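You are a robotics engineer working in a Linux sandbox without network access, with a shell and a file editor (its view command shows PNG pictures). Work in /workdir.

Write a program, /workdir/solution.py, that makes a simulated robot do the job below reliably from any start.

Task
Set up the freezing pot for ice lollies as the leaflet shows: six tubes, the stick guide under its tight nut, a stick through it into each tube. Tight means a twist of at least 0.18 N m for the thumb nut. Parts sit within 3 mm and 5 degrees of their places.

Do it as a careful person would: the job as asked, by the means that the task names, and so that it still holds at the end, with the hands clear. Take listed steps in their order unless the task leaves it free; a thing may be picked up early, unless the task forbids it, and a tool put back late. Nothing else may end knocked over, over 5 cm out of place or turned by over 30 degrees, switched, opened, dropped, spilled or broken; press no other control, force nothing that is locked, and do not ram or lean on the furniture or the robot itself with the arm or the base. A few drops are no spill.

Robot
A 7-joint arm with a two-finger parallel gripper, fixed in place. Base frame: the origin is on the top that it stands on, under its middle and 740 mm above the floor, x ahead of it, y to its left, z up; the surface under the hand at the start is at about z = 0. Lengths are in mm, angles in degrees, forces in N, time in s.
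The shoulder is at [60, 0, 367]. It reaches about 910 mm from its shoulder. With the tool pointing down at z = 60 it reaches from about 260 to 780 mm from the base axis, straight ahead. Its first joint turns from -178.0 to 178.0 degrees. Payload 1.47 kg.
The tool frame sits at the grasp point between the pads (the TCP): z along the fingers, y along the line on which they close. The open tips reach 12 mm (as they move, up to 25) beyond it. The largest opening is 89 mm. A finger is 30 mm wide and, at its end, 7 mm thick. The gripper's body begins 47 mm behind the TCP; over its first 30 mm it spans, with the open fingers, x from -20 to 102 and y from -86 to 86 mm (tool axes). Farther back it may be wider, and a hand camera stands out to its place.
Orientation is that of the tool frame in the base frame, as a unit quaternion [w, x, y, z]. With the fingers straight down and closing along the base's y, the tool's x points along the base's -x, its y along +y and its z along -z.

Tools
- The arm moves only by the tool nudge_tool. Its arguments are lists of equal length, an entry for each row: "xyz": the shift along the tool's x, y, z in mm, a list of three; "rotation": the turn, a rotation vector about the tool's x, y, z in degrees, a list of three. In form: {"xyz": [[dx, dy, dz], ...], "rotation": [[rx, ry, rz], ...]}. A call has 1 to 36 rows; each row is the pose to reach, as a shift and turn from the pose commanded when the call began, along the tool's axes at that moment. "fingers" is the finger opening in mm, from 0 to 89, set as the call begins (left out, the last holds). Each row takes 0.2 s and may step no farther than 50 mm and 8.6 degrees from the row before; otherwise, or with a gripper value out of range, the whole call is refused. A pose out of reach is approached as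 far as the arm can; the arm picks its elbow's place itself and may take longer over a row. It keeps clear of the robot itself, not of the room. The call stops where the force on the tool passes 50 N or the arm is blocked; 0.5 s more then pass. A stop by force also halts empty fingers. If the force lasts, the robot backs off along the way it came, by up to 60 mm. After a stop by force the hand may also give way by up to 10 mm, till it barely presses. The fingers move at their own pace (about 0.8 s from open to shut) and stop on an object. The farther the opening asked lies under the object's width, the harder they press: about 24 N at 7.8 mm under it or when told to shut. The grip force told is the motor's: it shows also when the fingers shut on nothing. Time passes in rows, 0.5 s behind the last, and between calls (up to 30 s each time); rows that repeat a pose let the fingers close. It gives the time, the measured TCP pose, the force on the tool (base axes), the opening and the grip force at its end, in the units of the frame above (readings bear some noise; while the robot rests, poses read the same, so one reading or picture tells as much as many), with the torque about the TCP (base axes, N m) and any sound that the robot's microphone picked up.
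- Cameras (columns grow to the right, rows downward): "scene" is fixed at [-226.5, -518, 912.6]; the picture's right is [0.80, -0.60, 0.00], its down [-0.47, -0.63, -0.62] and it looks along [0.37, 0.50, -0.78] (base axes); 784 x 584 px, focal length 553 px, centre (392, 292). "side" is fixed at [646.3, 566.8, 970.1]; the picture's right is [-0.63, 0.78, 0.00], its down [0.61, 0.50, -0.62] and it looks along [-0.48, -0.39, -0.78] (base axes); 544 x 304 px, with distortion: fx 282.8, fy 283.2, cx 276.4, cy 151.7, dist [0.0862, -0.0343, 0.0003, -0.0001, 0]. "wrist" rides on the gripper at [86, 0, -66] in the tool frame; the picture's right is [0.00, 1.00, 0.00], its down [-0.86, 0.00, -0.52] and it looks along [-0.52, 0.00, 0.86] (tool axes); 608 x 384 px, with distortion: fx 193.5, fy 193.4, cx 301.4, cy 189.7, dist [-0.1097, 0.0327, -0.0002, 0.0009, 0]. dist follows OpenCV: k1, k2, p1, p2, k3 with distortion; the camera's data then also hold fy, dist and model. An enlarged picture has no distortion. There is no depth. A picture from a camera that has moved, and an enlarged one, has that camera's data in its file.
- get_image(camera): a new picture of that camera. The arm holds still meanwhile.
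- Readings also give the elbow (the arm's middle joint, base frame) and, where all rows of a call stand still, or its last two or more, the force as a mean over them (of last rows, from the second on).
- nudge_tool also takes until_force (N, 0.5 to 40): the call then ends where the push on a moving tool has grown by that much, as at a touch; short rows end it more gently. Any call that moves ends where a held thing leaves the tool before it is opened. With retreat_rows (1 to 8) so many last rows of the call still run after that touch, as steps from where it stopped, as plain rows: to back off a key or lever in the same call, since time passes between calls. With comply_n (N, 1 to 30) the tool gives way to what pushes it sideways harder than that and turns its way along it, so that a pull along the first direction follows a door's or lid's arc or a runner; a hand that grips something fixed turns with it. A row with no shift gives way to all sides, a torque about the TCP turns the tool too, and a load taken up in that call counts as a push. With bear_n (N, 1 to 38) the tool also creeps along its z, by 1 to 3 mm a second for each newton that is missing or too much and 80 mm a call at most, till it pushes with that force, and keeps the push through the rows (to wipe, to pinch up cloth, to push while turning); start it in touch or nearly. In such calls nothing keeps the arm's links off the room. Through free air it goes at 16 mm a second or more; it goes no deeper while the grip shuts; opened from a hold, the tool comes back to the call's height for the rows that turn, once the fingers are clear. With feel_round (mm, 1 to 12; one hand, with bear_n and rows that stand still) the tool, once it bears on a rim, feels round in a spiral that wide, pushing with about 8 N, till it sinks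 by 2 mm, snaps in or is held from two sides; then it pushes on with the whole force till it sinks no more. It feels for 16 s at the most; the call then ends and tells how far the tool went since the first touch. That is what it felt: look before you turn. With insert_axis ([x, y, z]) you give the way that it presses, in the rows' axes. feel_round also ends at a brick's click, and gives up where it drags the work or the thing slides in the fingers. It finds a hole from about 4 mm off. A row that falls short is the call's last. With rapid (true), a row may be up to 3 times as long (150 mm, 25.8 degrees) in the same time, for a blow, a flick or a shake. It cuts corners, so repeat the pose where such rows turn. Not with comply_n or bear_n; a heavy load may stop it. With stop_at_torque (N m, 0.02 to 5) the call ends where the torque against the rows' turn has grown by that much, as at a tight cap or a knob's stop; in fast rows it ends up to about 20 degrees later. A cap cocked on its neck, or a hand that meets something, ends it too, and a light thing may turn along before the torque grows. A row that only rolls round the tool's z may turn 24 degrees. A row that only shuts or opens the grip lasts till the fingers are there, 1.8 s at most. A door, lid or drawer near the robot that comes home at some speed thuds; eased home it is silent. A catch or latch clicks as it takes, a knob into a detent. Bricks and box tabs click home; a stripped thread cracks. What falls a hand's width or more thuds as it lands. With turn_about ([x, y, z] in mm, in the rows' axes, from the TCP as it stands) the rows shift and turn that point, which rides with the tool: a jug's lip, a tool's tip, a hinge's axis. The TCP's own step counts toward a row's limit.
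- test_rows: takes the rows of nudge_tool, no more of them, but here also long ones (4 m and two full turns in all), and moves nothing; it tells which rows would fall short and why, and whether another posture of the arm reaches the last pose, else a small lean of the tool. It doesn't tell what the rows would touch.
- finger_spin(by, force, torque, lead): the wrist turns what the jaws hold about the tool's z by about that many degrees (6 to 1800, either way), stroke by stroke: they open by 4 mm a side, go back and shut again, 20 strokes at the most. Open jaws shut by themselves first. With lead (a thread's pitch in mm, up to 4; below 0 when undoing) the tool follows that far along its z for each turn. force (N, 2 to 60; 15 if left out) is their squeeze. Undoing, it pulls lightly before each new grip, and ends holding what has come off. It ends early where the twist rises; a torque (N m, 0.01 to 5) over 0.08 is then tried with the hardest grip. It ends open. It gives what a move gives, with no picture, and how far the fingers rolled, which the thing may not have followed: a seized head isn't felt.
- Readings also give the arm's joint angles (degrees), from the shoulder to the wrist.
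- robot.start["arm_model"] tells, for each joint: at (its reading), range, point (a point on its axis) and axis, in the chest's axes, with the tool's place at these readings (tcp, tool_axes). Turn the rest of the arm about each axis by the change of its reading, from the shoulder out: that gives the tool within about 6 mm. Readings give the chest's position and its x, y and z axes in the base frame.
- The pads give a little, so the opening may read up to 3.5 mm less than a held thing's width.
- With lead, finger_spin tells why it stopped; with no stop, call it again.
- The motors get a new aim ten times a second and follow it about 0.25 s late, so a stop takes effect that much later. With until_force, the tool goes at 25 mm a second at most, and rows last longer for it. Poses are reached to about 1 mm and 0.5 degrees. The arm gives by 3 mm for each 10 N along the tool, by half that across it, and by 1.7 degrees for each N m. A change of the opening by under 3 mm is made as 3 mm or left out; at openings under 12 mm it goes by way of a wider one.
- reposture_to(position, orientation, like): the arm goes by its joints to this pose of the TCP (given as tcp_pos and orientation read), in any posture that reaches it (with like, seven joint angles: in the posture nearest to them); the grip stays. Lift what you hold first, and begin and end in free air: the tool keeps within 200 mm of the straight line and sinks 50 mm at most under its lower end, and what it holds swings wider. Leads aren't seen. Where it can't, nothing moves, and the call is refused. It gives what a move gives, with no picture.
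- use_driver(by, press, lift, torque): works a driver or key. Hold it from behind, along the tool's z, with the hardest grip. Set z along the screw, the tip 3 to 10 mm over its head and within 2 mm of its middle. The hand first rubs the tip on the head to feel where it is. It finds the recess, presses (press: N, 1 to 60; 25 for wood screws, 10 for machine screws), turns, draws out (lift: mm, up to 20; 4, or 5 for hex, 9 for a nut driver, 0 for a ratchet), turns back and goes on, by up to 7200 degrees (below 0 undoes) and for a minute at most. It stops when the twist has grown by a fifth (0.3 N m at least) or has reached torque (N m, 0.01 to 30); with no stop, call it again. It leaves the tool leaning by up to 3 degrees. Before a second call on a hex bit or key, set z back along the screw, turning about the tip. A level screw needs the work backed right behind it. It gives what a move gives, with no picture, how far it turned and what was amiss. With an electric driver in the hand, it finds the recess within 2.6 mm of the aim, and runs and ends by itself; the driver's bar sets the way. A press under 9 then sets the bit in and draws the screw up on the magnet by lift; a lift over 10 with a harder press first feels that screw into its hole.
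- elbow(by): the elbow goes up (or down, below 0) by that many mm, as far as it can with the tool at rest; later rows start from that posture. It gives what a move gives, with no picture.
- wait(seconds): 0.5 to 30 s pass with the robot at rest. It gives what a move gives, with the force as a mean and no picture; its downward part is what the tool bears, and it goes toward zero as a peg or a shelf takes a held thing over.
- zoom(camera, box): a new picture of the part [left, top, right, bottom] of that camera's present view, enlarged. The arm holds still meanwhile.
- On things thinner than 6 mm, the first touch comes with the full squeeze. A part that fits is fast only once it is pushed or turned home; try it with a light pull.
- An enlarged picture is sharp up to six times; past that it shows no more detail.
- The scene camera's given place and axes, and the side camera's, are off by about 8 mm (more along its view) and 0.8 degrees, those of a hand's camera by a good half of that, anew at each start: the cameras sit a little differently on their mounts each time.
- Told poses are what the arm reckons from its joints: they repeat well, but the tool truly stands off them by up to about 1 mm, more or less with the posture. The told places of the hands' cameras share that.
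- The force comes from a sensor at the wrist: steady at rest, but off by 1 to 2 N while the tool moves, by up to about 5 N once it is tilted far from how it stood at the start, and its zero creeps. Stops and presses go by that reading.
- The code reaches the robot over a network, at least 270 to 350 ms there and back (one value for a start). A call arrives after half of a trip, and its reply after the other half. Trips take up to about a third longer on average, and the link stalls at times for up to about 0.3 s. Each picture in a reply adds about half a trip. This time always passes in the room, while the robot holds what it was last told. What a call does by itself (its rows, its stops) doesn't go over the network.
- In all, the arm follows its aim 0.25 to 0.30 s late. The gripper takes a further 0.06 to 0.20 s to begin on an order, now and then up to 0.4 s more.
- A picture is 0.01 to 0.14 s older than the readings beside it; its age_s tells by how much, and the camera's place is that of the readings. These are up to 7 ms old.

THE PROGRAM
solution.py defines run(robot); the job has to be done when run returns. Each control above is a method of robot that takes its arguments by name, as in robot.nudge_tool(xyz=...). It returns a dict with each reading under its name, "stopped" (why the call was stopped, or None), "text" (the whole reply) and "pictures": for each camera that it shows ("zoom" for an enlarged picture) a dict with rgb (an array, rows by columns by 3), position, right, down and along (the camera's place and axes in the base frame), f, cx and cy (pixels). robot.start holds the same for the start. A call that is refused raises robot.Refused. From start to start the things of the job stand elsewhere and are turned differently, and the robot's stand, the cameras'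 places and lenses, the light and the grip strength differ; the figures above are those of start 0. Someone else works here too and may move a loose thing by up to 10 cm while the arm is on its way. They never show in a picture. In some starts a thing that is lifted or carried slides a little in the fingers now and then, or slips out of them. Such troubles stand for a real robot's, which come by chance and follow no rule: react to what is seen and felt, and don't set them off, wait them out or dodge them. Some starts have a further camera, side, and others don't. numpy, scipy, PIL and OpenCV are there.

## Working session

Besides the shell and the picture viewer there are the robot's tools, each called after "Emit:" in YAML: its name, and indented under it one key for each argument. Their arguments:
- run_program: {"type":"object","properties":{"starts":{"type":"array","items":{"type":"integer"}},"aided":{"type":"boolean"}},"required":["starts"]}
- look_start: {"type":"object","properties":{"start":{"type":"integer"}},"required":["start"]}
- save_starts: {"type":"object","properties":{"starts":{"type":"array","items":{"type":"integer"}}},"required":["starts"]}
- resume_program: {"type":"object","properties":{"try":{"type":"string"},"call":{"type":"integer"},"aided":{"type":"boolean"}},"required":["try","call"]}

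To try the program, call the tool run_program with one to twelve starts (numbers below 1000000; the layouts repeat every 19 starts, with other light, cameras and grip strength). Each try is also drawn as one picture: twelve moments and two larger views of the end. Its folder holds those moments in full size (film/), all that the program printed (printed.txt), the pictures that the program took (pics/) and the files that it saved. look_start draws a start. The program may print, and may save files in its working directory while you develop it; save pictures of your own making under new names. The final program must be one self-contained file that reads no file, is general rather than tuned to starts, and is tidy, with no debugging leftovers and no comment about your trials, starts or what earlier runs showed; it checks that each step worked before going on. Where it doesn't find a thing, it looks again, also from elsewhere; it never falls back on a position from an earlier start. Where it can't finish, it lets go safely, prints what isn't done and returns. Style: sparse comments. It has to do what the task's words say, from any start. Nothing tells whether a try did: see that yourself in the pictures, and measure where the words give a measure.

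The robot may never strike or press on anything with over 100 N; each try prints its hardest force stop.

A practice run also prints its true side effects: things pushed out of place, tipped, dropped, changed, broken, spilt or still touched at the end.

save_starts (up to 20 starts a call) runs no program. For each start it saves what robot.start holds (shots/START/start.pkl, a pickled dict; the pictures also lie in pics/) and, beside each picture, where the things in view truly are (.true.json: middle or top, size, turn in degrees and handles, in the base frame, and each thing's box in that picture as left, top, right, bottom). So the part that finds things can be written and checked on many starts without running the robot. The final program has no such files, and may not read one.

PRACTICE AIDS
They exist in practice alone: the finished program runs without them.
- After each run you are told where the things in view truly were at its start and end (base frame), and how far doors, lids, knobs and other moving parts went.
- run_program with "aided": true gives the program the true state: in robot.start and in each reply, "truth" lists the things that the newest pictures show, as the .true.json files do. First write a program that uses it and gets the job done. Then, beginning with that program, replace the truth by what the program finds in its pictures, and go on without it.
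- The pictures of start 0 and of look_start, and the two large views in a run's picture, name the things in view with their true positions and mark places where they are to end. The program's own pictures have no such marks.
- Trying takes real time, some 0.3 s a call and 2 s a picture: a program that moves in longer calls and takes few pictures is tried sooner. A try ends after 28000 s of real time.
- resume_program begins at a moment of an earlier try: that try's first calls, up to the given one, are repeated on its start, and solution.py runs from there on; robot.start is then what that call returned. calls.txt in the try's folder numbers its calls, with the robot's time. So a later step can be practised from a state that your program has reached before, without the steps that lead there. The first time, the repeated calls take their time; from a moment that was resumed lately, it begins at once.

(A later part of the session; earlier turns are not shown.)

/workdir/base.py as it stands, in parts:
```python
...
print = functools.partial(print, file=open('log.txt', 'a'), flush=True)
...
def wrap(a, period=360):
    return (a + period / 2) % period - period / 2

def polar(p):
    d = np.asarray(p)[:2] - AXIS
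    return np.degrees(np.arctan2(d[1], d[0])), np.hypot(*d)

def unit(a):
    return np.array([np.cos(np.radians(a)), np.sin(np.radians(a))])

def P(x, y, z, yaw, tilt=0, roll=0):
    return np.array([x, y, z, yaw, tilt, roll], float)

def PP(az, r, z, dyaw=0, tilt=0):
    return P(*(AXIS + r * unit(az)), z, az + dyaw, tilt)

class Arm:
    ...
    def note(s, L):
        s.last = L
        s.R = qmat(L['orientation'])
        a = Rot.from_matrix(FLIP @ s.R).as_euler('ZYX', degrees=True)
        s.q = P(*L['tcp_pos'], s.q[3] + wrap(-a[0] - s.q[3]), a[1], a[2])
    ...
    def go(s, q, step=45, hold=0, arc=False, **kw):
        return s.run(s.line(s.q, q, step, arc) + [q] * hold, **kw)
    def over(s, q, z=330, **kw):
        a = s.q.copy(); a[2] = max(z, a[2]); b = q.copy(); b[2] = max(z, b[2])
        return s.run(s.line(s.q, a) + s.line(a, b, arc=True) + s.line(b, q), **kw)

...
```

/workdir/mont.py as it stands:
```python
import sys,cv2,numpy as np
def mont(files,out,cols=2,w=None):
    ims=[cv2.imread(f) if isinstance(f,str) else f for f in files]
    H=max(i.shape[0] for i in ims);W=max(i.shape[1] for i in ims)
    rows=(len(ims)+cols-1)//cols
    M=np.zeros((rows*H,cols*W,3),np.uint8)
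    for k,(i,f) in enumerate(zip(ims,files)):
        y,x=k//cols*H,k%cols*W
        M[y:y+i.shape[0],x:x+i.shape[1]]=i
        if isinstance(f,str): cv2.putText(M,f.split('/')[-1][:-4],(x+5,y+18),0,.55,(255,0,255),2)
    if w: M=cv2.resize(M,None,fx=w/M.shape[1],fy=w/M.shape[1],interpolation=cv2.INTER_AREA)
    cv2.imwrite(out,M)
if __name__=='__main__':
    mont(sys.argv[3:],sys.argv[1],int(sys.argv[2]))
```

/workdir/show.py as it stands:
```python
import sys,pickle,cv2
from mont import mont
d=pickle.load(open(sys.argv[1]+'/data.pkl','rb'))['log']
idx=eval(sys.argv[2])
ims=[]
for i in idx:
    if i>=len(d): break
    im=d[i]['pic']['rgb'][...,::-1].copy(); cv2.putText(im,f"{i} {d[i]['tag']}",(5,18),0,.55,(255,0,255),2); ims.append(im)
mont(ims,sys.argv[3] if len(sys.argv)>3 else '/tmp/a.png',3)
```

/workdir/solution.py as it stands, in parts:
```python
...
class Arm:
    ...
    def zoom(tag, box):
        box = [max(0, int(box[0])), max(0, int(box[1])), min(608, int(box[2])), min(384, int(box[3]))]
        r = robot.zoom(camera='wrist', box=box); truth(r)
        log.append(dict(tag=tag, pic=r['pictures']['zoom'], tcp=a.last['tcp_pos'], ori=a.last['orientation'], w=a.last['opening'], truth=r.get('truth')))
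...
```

View /tmp/a.png

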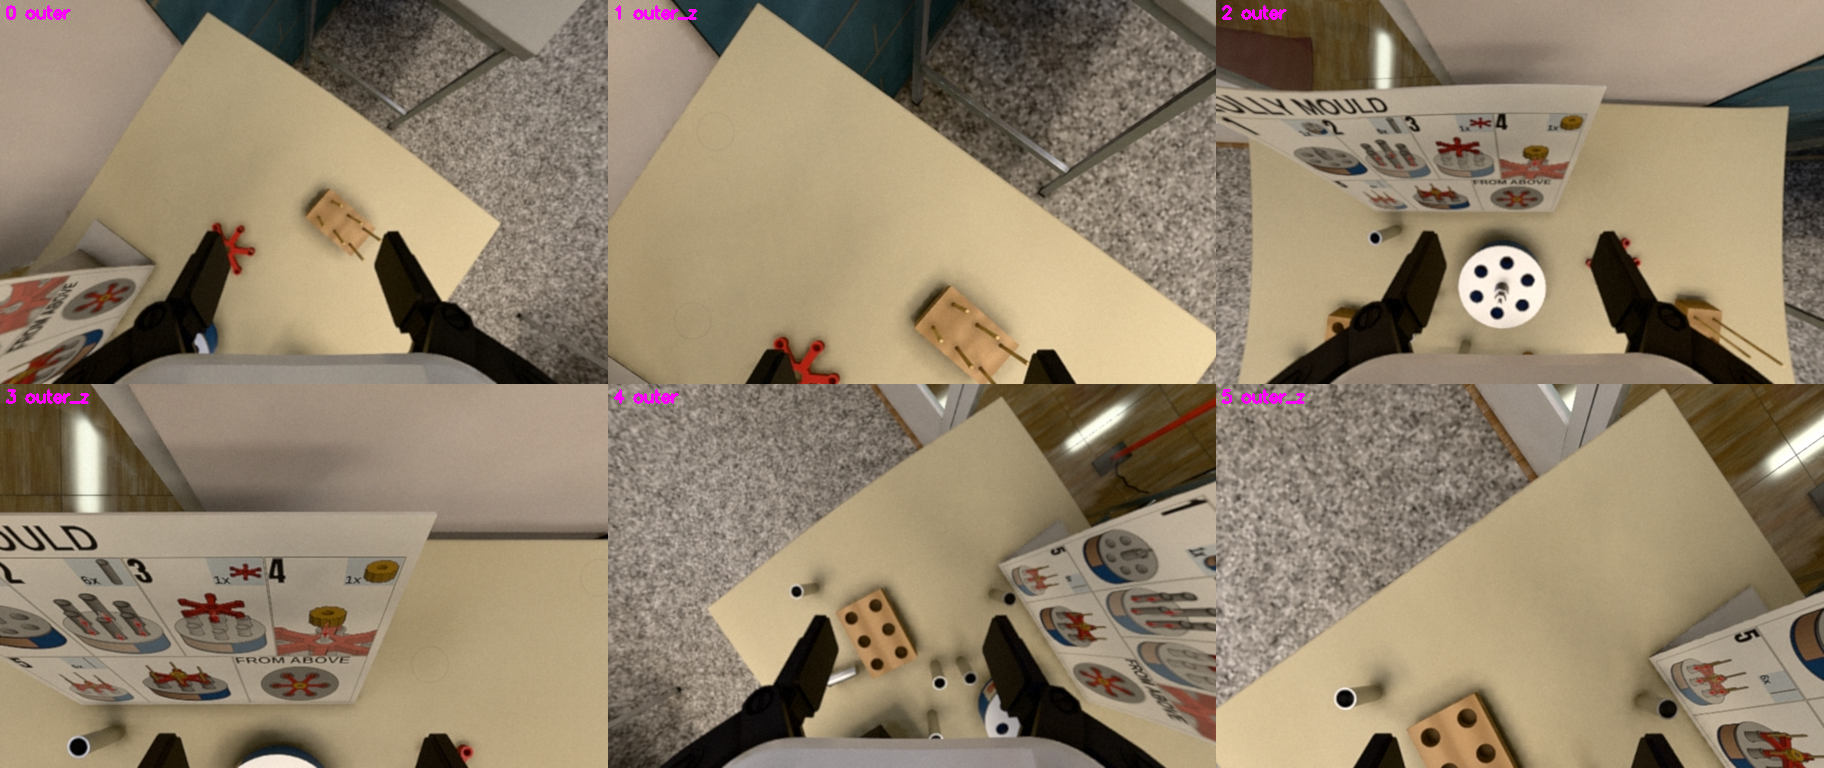

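```bash
cd /workdir && python3 - <<'E'
import cv2,pickle
from mont import mont
ims=[]
for s in range(0,24):
    im=cv2.imread(f'shots/{s}/pics/000_scene.png'); im=cv2.resize(im,None,fx=.42,fy=.42,interpolation=cv2.INTER_AREA); cv2.putText(im,str(s),(5,18),0,.6,(255,0,255),2); ims.append(im)
mont(ims,'/tmp/a.png',6)
E
```

```text
(no output)
```

View /tmp/a.png

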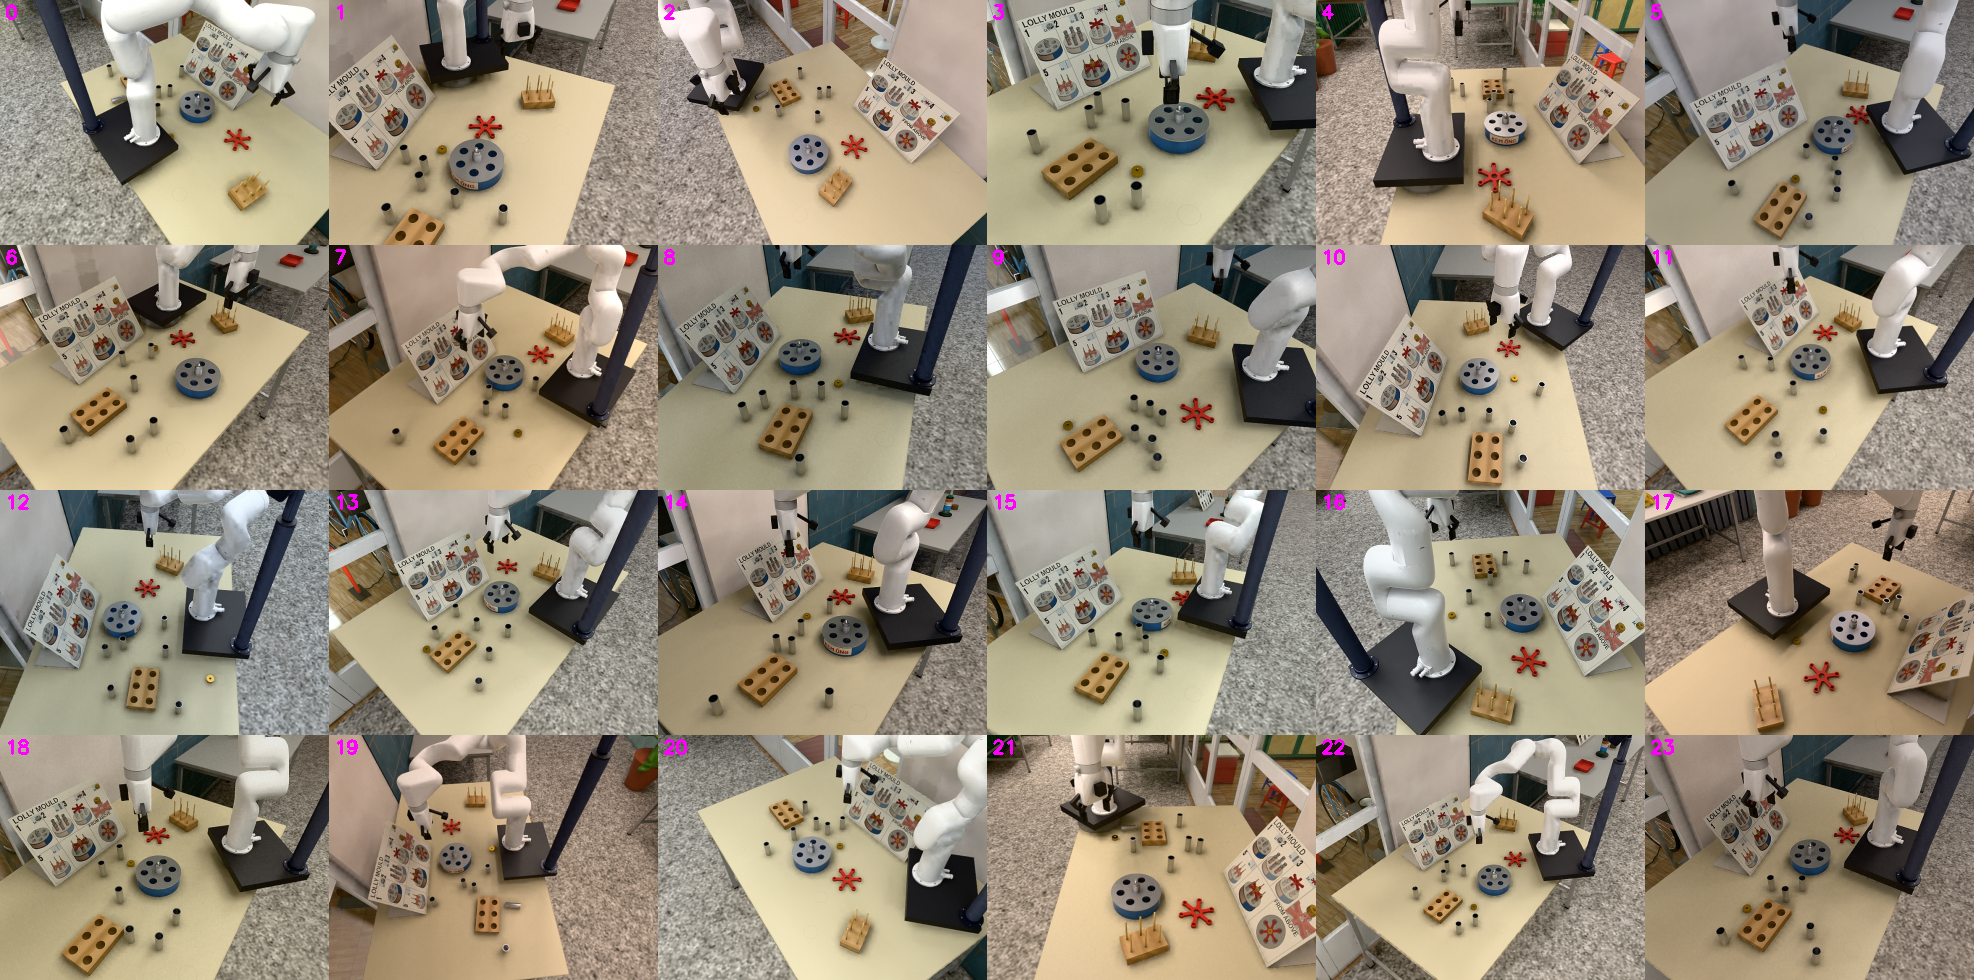

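```bash
cd /workdir && cp solution.py collect1.py && cat base.py > solution.py && cat >> solution.py <<'E'

def run(robot):
    a = Arm(robot)
    log = []
    T = {}
    def truth(r):
        for t in r.get('truth', []): T[(t['name'], tuple(t['centre']))] = t
    truth(robot.start)
    def shot(tag, box=None):
        r = robot.get_image(camera='wrist') if box is None else robot.zoom(camera='wrist', box=box)
        log.append(dict(tag=tag, pic=list(r['pictures'].values())[0], tcp=a.last['tcp_pos'], ori=a.last['orientation'], w=a.last['opening'], truth=r.get('truth')))
        print(tag, [(t['name'], t['centre'], t['yaw'], t['tilt']) for t in r['truth'] if np.hypot(*(np.array(t['centre'][:2]) - a.q[:2])) < 15])
        return r
    def get(n): return [t for t in T.values() if t['name'] == n]
    q = a.q.copy(); q[2] = 380
    a.go(q)
    az = polar(a.q)[0]; sg = 1 if az > 0 else -1
    a.go(PP(az, 430, 380, 90 * np.sign(a.q[3])))
    a.go(PP(az, 430, 380))
    for az in (55 * sg, 0, -55 * sg):
        a.over(PP(az, 450, 340, 0, 25)); truth(shot('outer'))
    print(list(T.values()))
    pot = get('freezing pot')[0]; pc = np.array(pot['centre'][:2]); paz = polar(pc)[0]
    def fine(q, **kw):
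        a.go(q, **kw)
        e = q - a.q
        a.go(q + e)
    def grip(w):
        a.run([a.q.copy()] * 3, fingers=w)
    box = [230, 130, 380, 290]
    try:
        for k, t in enumerate(get('lolly tube')):
            c = t['centre']; yaw = polar(c)[0] + 90
            a.over(P(c[0], c[1], 130, yaw), z=230, fingers=50)
            a.go(P(c[0], c[1], 85, yaw))
            grip(0)
            a.go(P(c[0], c[1], 220, yaw))
            if k < 2: shot('tube_in'); shot('tube_in_z', box)
            h = pc + 56 * unit(pot['yaw'] + 60 * k)
            a.over(P(*h, 160, paz + 90), z=220)
            if k < 2: shot('tube_over'); shot('tube_over_z', box)
            a.go(P(*h, 75, paz + 90), step=5, until_force=4)
            grip(36)
            a.go(P(*h, 200, paz + 90))
        shot('tubes'); shot('tubes_z', [180, 60, 430, 260])
        t = get('stick guide')[0]; c = t['centre']
        yaw = polar(c)[0] + 90; yaw += wrap(t['yaw'] - yaw, 60)
        a.over(P(c[0], c[1], 80, yaw), z=230, fingers=89)
        shot('guide'); shot('guide_z', [180, 100, 430, 300])
        a.go(P(c[0], c[1], 19, yaw))
        grip(0)
        a.go(P(c[0], c[1], 200, yaw))
        shot('guide_in')
        yaw = paz + 90; yaw += wrap(pot['yaw'] - yaw, 60)
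        a.over(P(*pc, 145, yaw), z=200)
        shot('guide_over')
        a.go(P(*pc, 100, yaw), step=2, until_force=4)
        grip(89)
        a.go(P(*pc, 200, yaw))
        shot('guide_on'); shot('guide_on_z', [180, 60, 430, 260])
        c = get('thumb nut')[0]['centre']; yaw = polar(c)[0] + 90
        a.over(P(c[0], c[1], 80, yaw), z=230, fingers=50)
        a.go(P(c[0], c[1], 27.5, yaw))
        grip(0)
        a.go(P(c[0], c[1], 200, yaw))
        shot('nut_in'); shot('nut_in_z', box)
        a.over(P(*pc, 150, paz + 90), z=200)
        shot('nut_over_z', box)
        a.go(P(*pc, 125, paz + 90), step=1.5, until_force=3)
        shot('nut_touch_z', box)
        for i in range(3):
            L = robot.finger_spin(by=1800, force=15, torque=.25, lead=1.25); a.note(L); print(L['text'])
            shot('nut_spin_z', box)
            if L['stopped']: break
        a.go(P(*pc, 220, paz + 90))
        for k, t in enumerate(get('bamboo stick')):
            c = t['centre']; yaw = polar(c)[0] + 90
            a.over(P(c[0], c[1], 175, yaw), z=270, fingers=24)
            if k < 2: shot('stick_z', [200, 110, 400, 290])
            a.go(P(c[0], c[1], 135, yaw))
            grip(0)
            a.go(P(c[0], c[1], 275, yaw), step=20)
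            if k < 2: shot('stick_in'); shot('stick_in_z', box)
            h = pc + 56 * unit(pot['yaw'] + 60 * k)
            a.over(P(*h, 240, paz + 90), z=275)
            if k < 2: shot('stick_over'); shot('stick_over_z', box)
            a.go(P(*h, 126, paz + 90), step=4, until_force=3)
            grip(18)
            a.go(P(*h, 240, paz + 90))
        shot('end'); shot('end_z', [180, 60, 430, 260])
    finally:
        pickle.dump(dict(log=log, truth=list(T.values())), open('data.pkl', 'wb'))
E
```

```text
(no output)
```

Emit:
run_program:
  starts: [18]
  aided: true

```text
start 18: the program crashed; ended at 279 s after 108 calls; force stops 1, the hardest at 82 N; side effects: none; picture: runs/010_start18/film.png
truly, at the start (base frame, mm): freezing pot middle [402.0, 38.0, 56.0], turned -63.0 degrees; lolly tube middle [546.0, 280.0, 38.0], turned -6.0 degrees; lolly tube middle [617.0, -36.0, 38.0], turned 100.0 degrees; lolly tube middle [384.0, 250.0, 38.0], turned -149.0 degrees; lolly tube middle [563.0, 112.0, 38.0], turned 106.0 degrees; lolly tube middle [536.0, -121.0, 38.0], turned 2.0 degrees; lolly tube middle [460.0, 325.0, 38.0], turned 46.0 degrees; stick guide middle [352.0, -246.0, 6.0], turned 155.0 degrees; bamboo stick middle [192.0, -263.0, 68.0], turned -150.0 degrees; bamboo stick middle [154.0, -285.0, 68.0], turned -150.0 degrees; bamboo stick middle [215.0, -301.0, 68.0], turned -150.0 degrees; bamboo stick middle [177.0, -324.0, 68.0], turned -150.0 degrees; bamboo stick middle [238.0, -340.0, 68.0], turned -150.0 degrees; bamboo stick middle [200.0, -362.0, 68.0], turned -150.0 degrees; thumb nut middle [499.0, -75.0, 7.0], turned -49.0 degrees; tube block middle [665.0, 269.0, 16.0], turned -135.0 degrees
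truly, at the end (base frame, mm): freezing pot middle [398.0, 41.0, 56.0], turned -151.0 degrees; lolly tube middle [348.0, 13.0, 46.0], turned -121.0 degrees; lolly tube middle [396.0, -15.0, 46.0], turned 37.0 degrees; lolly tube middle [446.0, 12.0, 46.0], turned 87.0 degrees; lolly tube middle [447.0, 68.0, 46.0], turned 7.0 degrees; lolly tube middle [399.0, 98.0, 46.0], turned -60.0 degrees; lolly tube middle [350.0, 70.0, 46.0], turned -60.0 degrees; stick guide middle [398.0, 40.0, 92.0], turned 148.0 degrees; bamboo stick middle [192.0, -263.0, 68.0], turned -150.0 degrees; bamboo stick middle [154.0, -285.0, 68.0], turned -150.0 degrees; bamboo stick middle [215.0, -301.0, 68.0], turned -150.0 degrees; bamboo stick middle [177.0, -324.0, 68.0], turned -150.0 degrees; bamboo stick middle [238.0, -340.0, 68.0], turned -150.0 degrees; bamboo stick middle [200.0, -362.0, 68.0], turned -150.0 degrees; thumb nut middle [398.0, 41.0, 107.0], turned -180.0 degrees; stick block middle [196.0, -312.0, 19.0], turned -150.0 degrees
Traceback (most recent call last):
  File "solution.py", line 159, in run
    a.go(P(*h, 126, paz + 90), step=4, until_force=3)
    ~~~~^^^^^^^^^^^^^^^^^^^^^^^^^^^^^^^^^^^^^^^^^^^^^
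  File "solution.py", line 61, in go
    return s.run(s.line(s.q, q, step, arc) + [q] * hold, **kw)
           ~~~~~^^^^^^^^^^^^^^^^^^^^^^^^^^^^^^^^^^^^^^^^^^^^^^
  File "solution.py", line 43, in run
    L = s.r.nudge_tool(xyz=[(s.R.T @ (q[:3] - s.q[:3])).tolist() for q in part],
Refused: row 1 steps farther than a row can; nothing moved
```

```bash
cd /workdir && cut -c1-420 runs/010_start18/log.txt | sed -n '9,200p' | cut -c1-330 | grep -v "F \[[-0-9.]*, [-0-9.]*, -\?[01]\.[0-9]\].*None" ; python3 show.py runs/010_start18 'range(3,15)' /tmp/a.png;  python3 show.py runs/010_start18 'range(15,27)' /tmp/b.png
```

```text
outer []
[{'name': 'freezing pot', 'centre': [402.0, 38.0, 56.0], 'size': [180.0, 180.0, 112.0], 'yaw': -63.0, 'tilt': 0, 'foot_top_z': [0.0, 112.0]}, {'name': 'lolly tube', 'centre': [546.0, 280.0, 38.0], 'size': [26.0, 26.0, 76.0], 'yaw': -6.0, 'tilt': 0, 'foot_top_z': [0.0, 76.0]}, {'name': 'lolly tube', 'centre': [617.0, -36.0, 38.0]
tube_in [('lolly tube', [546.0, 280.0, 174.0], -6.0, 1)]
tube_in_z [('lolly tube', [546.0, 280.0, 174.0], -6.0, 1)]
tube_over [('lolly tube', [427.0, -12.0, 113.0], -29.0, 1)]
tube_over_z [('lolly tube', [427.0, -12.0, 113.0], -29.0, 1)]
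go [427.4, -11.9, 75.0, 96.3, 0.0, 0.0] err [0.3, 0.3, 16.9, -0.2, -0.1, -0.1] F [0.1, 0.1, -0.3] T [-0.01, 0.02, 0.01] w 25.7 24.5 stopped in row 16: the force on the tool changed by as much as was asked; the commanded pose now lies on the row's line, as far along as the tool got [101, -42, -111, 144, -68, 42, -50] []
tube_in [('lolly tube', [617.0, -36.0, 174.0], 101.0, 1)]
tube_in_z [('lolly tube', [617.0, -36.0, 173.0], 101.0, 1)]
tube_over [('lolly tube', [460.0, 35.0, 114.0], 110.0, 1)]
tube_over_z [('lolly tube', [460.0, 35.0, 114.0], 110.0, 1)]
go [457.9, 35.1, 75.0, 96.3, 0.0, 0.0] err [0.3, 0.6, 17.6, 0.1, -0.2, 0.0] F [-0.5, -0.2, 1.2] T [0.01, 0.07, 0.01] w 25.1 25.2 stopped in row 16: the force on the tool changed by as much as was asked; the commanded pose now lies on the row's line, as far along as the tool got [116, -40, -116, 138, -63, 41, -47] []
go [432.5, 85.0, 75.0, 96.3, 0.0, 0.0] err [0.0, 0.5, 17.0, 0.1, 0.2, -0.1] F [0.3, -0.1, -0.3] T [0.02, 0.05, 0.0] w 25.7 24.5 stopped in row 15: the force on the tool changed by as much as was asked; the commanded pose now lies on the row's line, as far along as the tool got [124, -34, -118, 142, -59, 35, -42] []
go [376.6, 87.9, 75.0, 96.3, 0.0, 0.0] err [-0.7, 0.6, 17.9, -0.3, 0.1, -0.2] F [-0.1, -0.1, 0.4] T [0.02, 0.0, 0.01] w 26.1 25.0 stopped in row 16: the force on the tool changed by as much as was asked; the commanded pose now lies on the row's line, as far along as the tool got [122, -22, -116, 154, -52, 25, -42] []
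go [346.1, 40.9, 75.0, 96.3, 0.0, 0.0] err [-0.2, -0.9, 18.7, -0.0, 0.0, 0.0] F [-0.2, -0.1, -0.2] T [0.01, -0.03, 0.01] w 25.1 24.7 stopped in row 15: the force on the tool changed by as much as was asked; the commanded pose now lies on the row's line, as far along as the tool got [106, -12, -108, 163, -41, 17, -59] []
go [371.5, -9.0, 75.0, 96.3, 0.0, 0.0] err [0.3, -0.1, 18.2, -0.0, -0.0, -0.2] F [-0.2, -0.2, -0.1] T [0.01, 0.0, 0.01] w 25.7 25.1 stopped in row 16: the force on the tool changed by as much as was asked; the commanded pose now lies on the row's line, as far along as the tool got [92, -31, -107, 155, -66, 33, -52] []
tubes [('lolly tube', [371.0, -9.0, 46.0], 16.0, 0)]
tubes_z [('lolly tube', [371.0, -9.0, 46.0], 16.0, 0)]
guide [('stick guide', [352.0, -246.0, 6.0], 155.0, 0)]
guide_z [('stick guide', [352.0, -246.0, 6.0], 155.0, 0)]
guide_in [('stick guide', [352.0, -247.0, 187.0], 155.0, 0)]
guide_over [('freezing pot', [402.0, 38.0, 56.0], -63.0, 0), ('stick guide', [402.0, 38.0, 132.0], -123.0, 0)]
go [402.0, 38.0, 100.0, 117.0, 0.0, 0.0] err [0.4, -0.3, 11.6, 0.1, 0.2, -0.0] F [0.4, -0.2, -0.3] T [0.04, 0.07, 0.01] w 76.6 23.2 stopped in row 19: the force on the tool changed by as much as was asked; the commanded pose now lies on the row's line, as far along as the tool got [101, -34, -104, 150, -61, 38, -68] []
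guide_on [('freezing pot', [402.0, 38.0, 56.0], -63.0, 0), ('stick guide', [402.0, 38.0, 92.0], -122.0, 0)]
guide_on_z [('freezing pot', [402.0, 38.0, 56.0], -63.0, 0), ('stick guide', [402.0, 38.0, 92.0], -122.0, 0)]
nut_in [('thumb nut', [499.0, -75.0, 180.0], -49.0, 1)]
nut_in_z [('thumb nut', [499.0, -75.0, 180.0], -49.0, 1)]
nut_over_z [('freezing pot', [402.0, 38.0, 56.0], -63.0, 0), ('stick guide', [402.0, 38.0, 92.0], -122.0, 0), ('thumb nut', [402.0, 38.0, 130.0], -33.0, 0)]
go [402.0, 38.0, 125.0, 96.3, 0.0, 0.0] err [-0.5, -0.2, 7.8, -0.0, 0.0, 0.0] F [-0.2, -0.6, -0.1] T [0.04, 0.03, 0.04] w 32.3 25.1 stopped in row 14: the force on the tool changed by as much as was asked; the commanded pose now lies on the row's line, as far along as the tool got [96, -24, -96, 152, -47, 35, -56] []
nut_touch_z [('freezing pot', [402.0, 38.0, 56.0], -63.0, 0), ('stick guide', [402.0, 38.0, 92.0], -122.0, 0), ('thumb nut', [402.0, 38.0, 112.0], -34.0, 0)]
time_s: 235.6
tcp_pos: [394.0, 34.3, 127.4]
orientation: [-0.003, -0.297, 0.955, 0.002]
contact_force: [0.1, 0.1, -0.1]
mean force: [-0.28, 0.39, -0.65]
wrist_torque: [-0.01, 0.03, 0.01]
opening: 49.2
gripper_force: 0.1
joint angles: [110.4, -2.6, -105.8, 156.2, -6.0, 23.6, 155.5]
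elbow: [117.0, -8.1, 659.0]
chest position: [0.0, -0.0, 367.2]
chest axes: [[1.0, 0.0, 0.0], [0.0, 1.0, 0.0], [0.0, 0.0, 1.0]]
fingers rolled: 1140.0
strokes: 7
nut_spin_z [('freezing pot', [394.0, 36.0, 56.0], -65.0, 0), ('stick guide', [394.0, 36.0, 92.0], -124.0, 0), ('thumb nut', [394.0, 36.0, 108.0], -101.0, 0)]
time_s: 264.3
tcp_pos: [383.6, 34.4, 122.3]
orientation: [-0.009, -0.306, 0.952, -0.002]
contact_force: [-0.4, -1.6, -0.1]
wrist_torque: [0.07, 0.08, -0.08]
opening: 31.7
gripper_force: 24.8
joint angles: [90.2, 3.9, -82.0, 157.6, 8.6, 23.1, 144.6]
elbow: [112.1, 26.9, 659.2]
chest position: [0.0, -0.0, 367.2]
chest axes: [[1.0, 0.0, -0.0001], [0.0, 1.0, -0.0001], [0.0001, 0.0001, 1.0]]
stops so far: 1, the hardest at 82 N
stopped: the force on the tool passed its limit at 82 N (the readings are from after the stop); the commanded pose is now the measured one
fingers rolled: 309.0
strokes: 3
nut_spin_z [('freezing pot', [382.0, 35.0, 56.0], -66.0, 0), ('stick guide', [382.0, 35.0, 91.0], -130.0, 0), ('thumb nut', [382.0, 35.0, 107.0], -99.0, 0)]
go [402.0, 38.0, 220.0, 96.3, 0.0, 0.0] err [-5.9, -1.2, -28.6, 38.2, 0.3, -0.1] F [0.4, -0.1, 0.5] T [0.03, 0.06, 0.01] w 0.0 20.4 stopped in row 12: the held thing left the tool; the commanded pose is now the measured one [96, 98, -105, 146, 82, 105, 175] [('out of reach, approached as far as the arm can', 'row 11 (row 11: joi
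stick_z []
stick_in []
stick_in_z []
stick_over []
stick_over_z []
```

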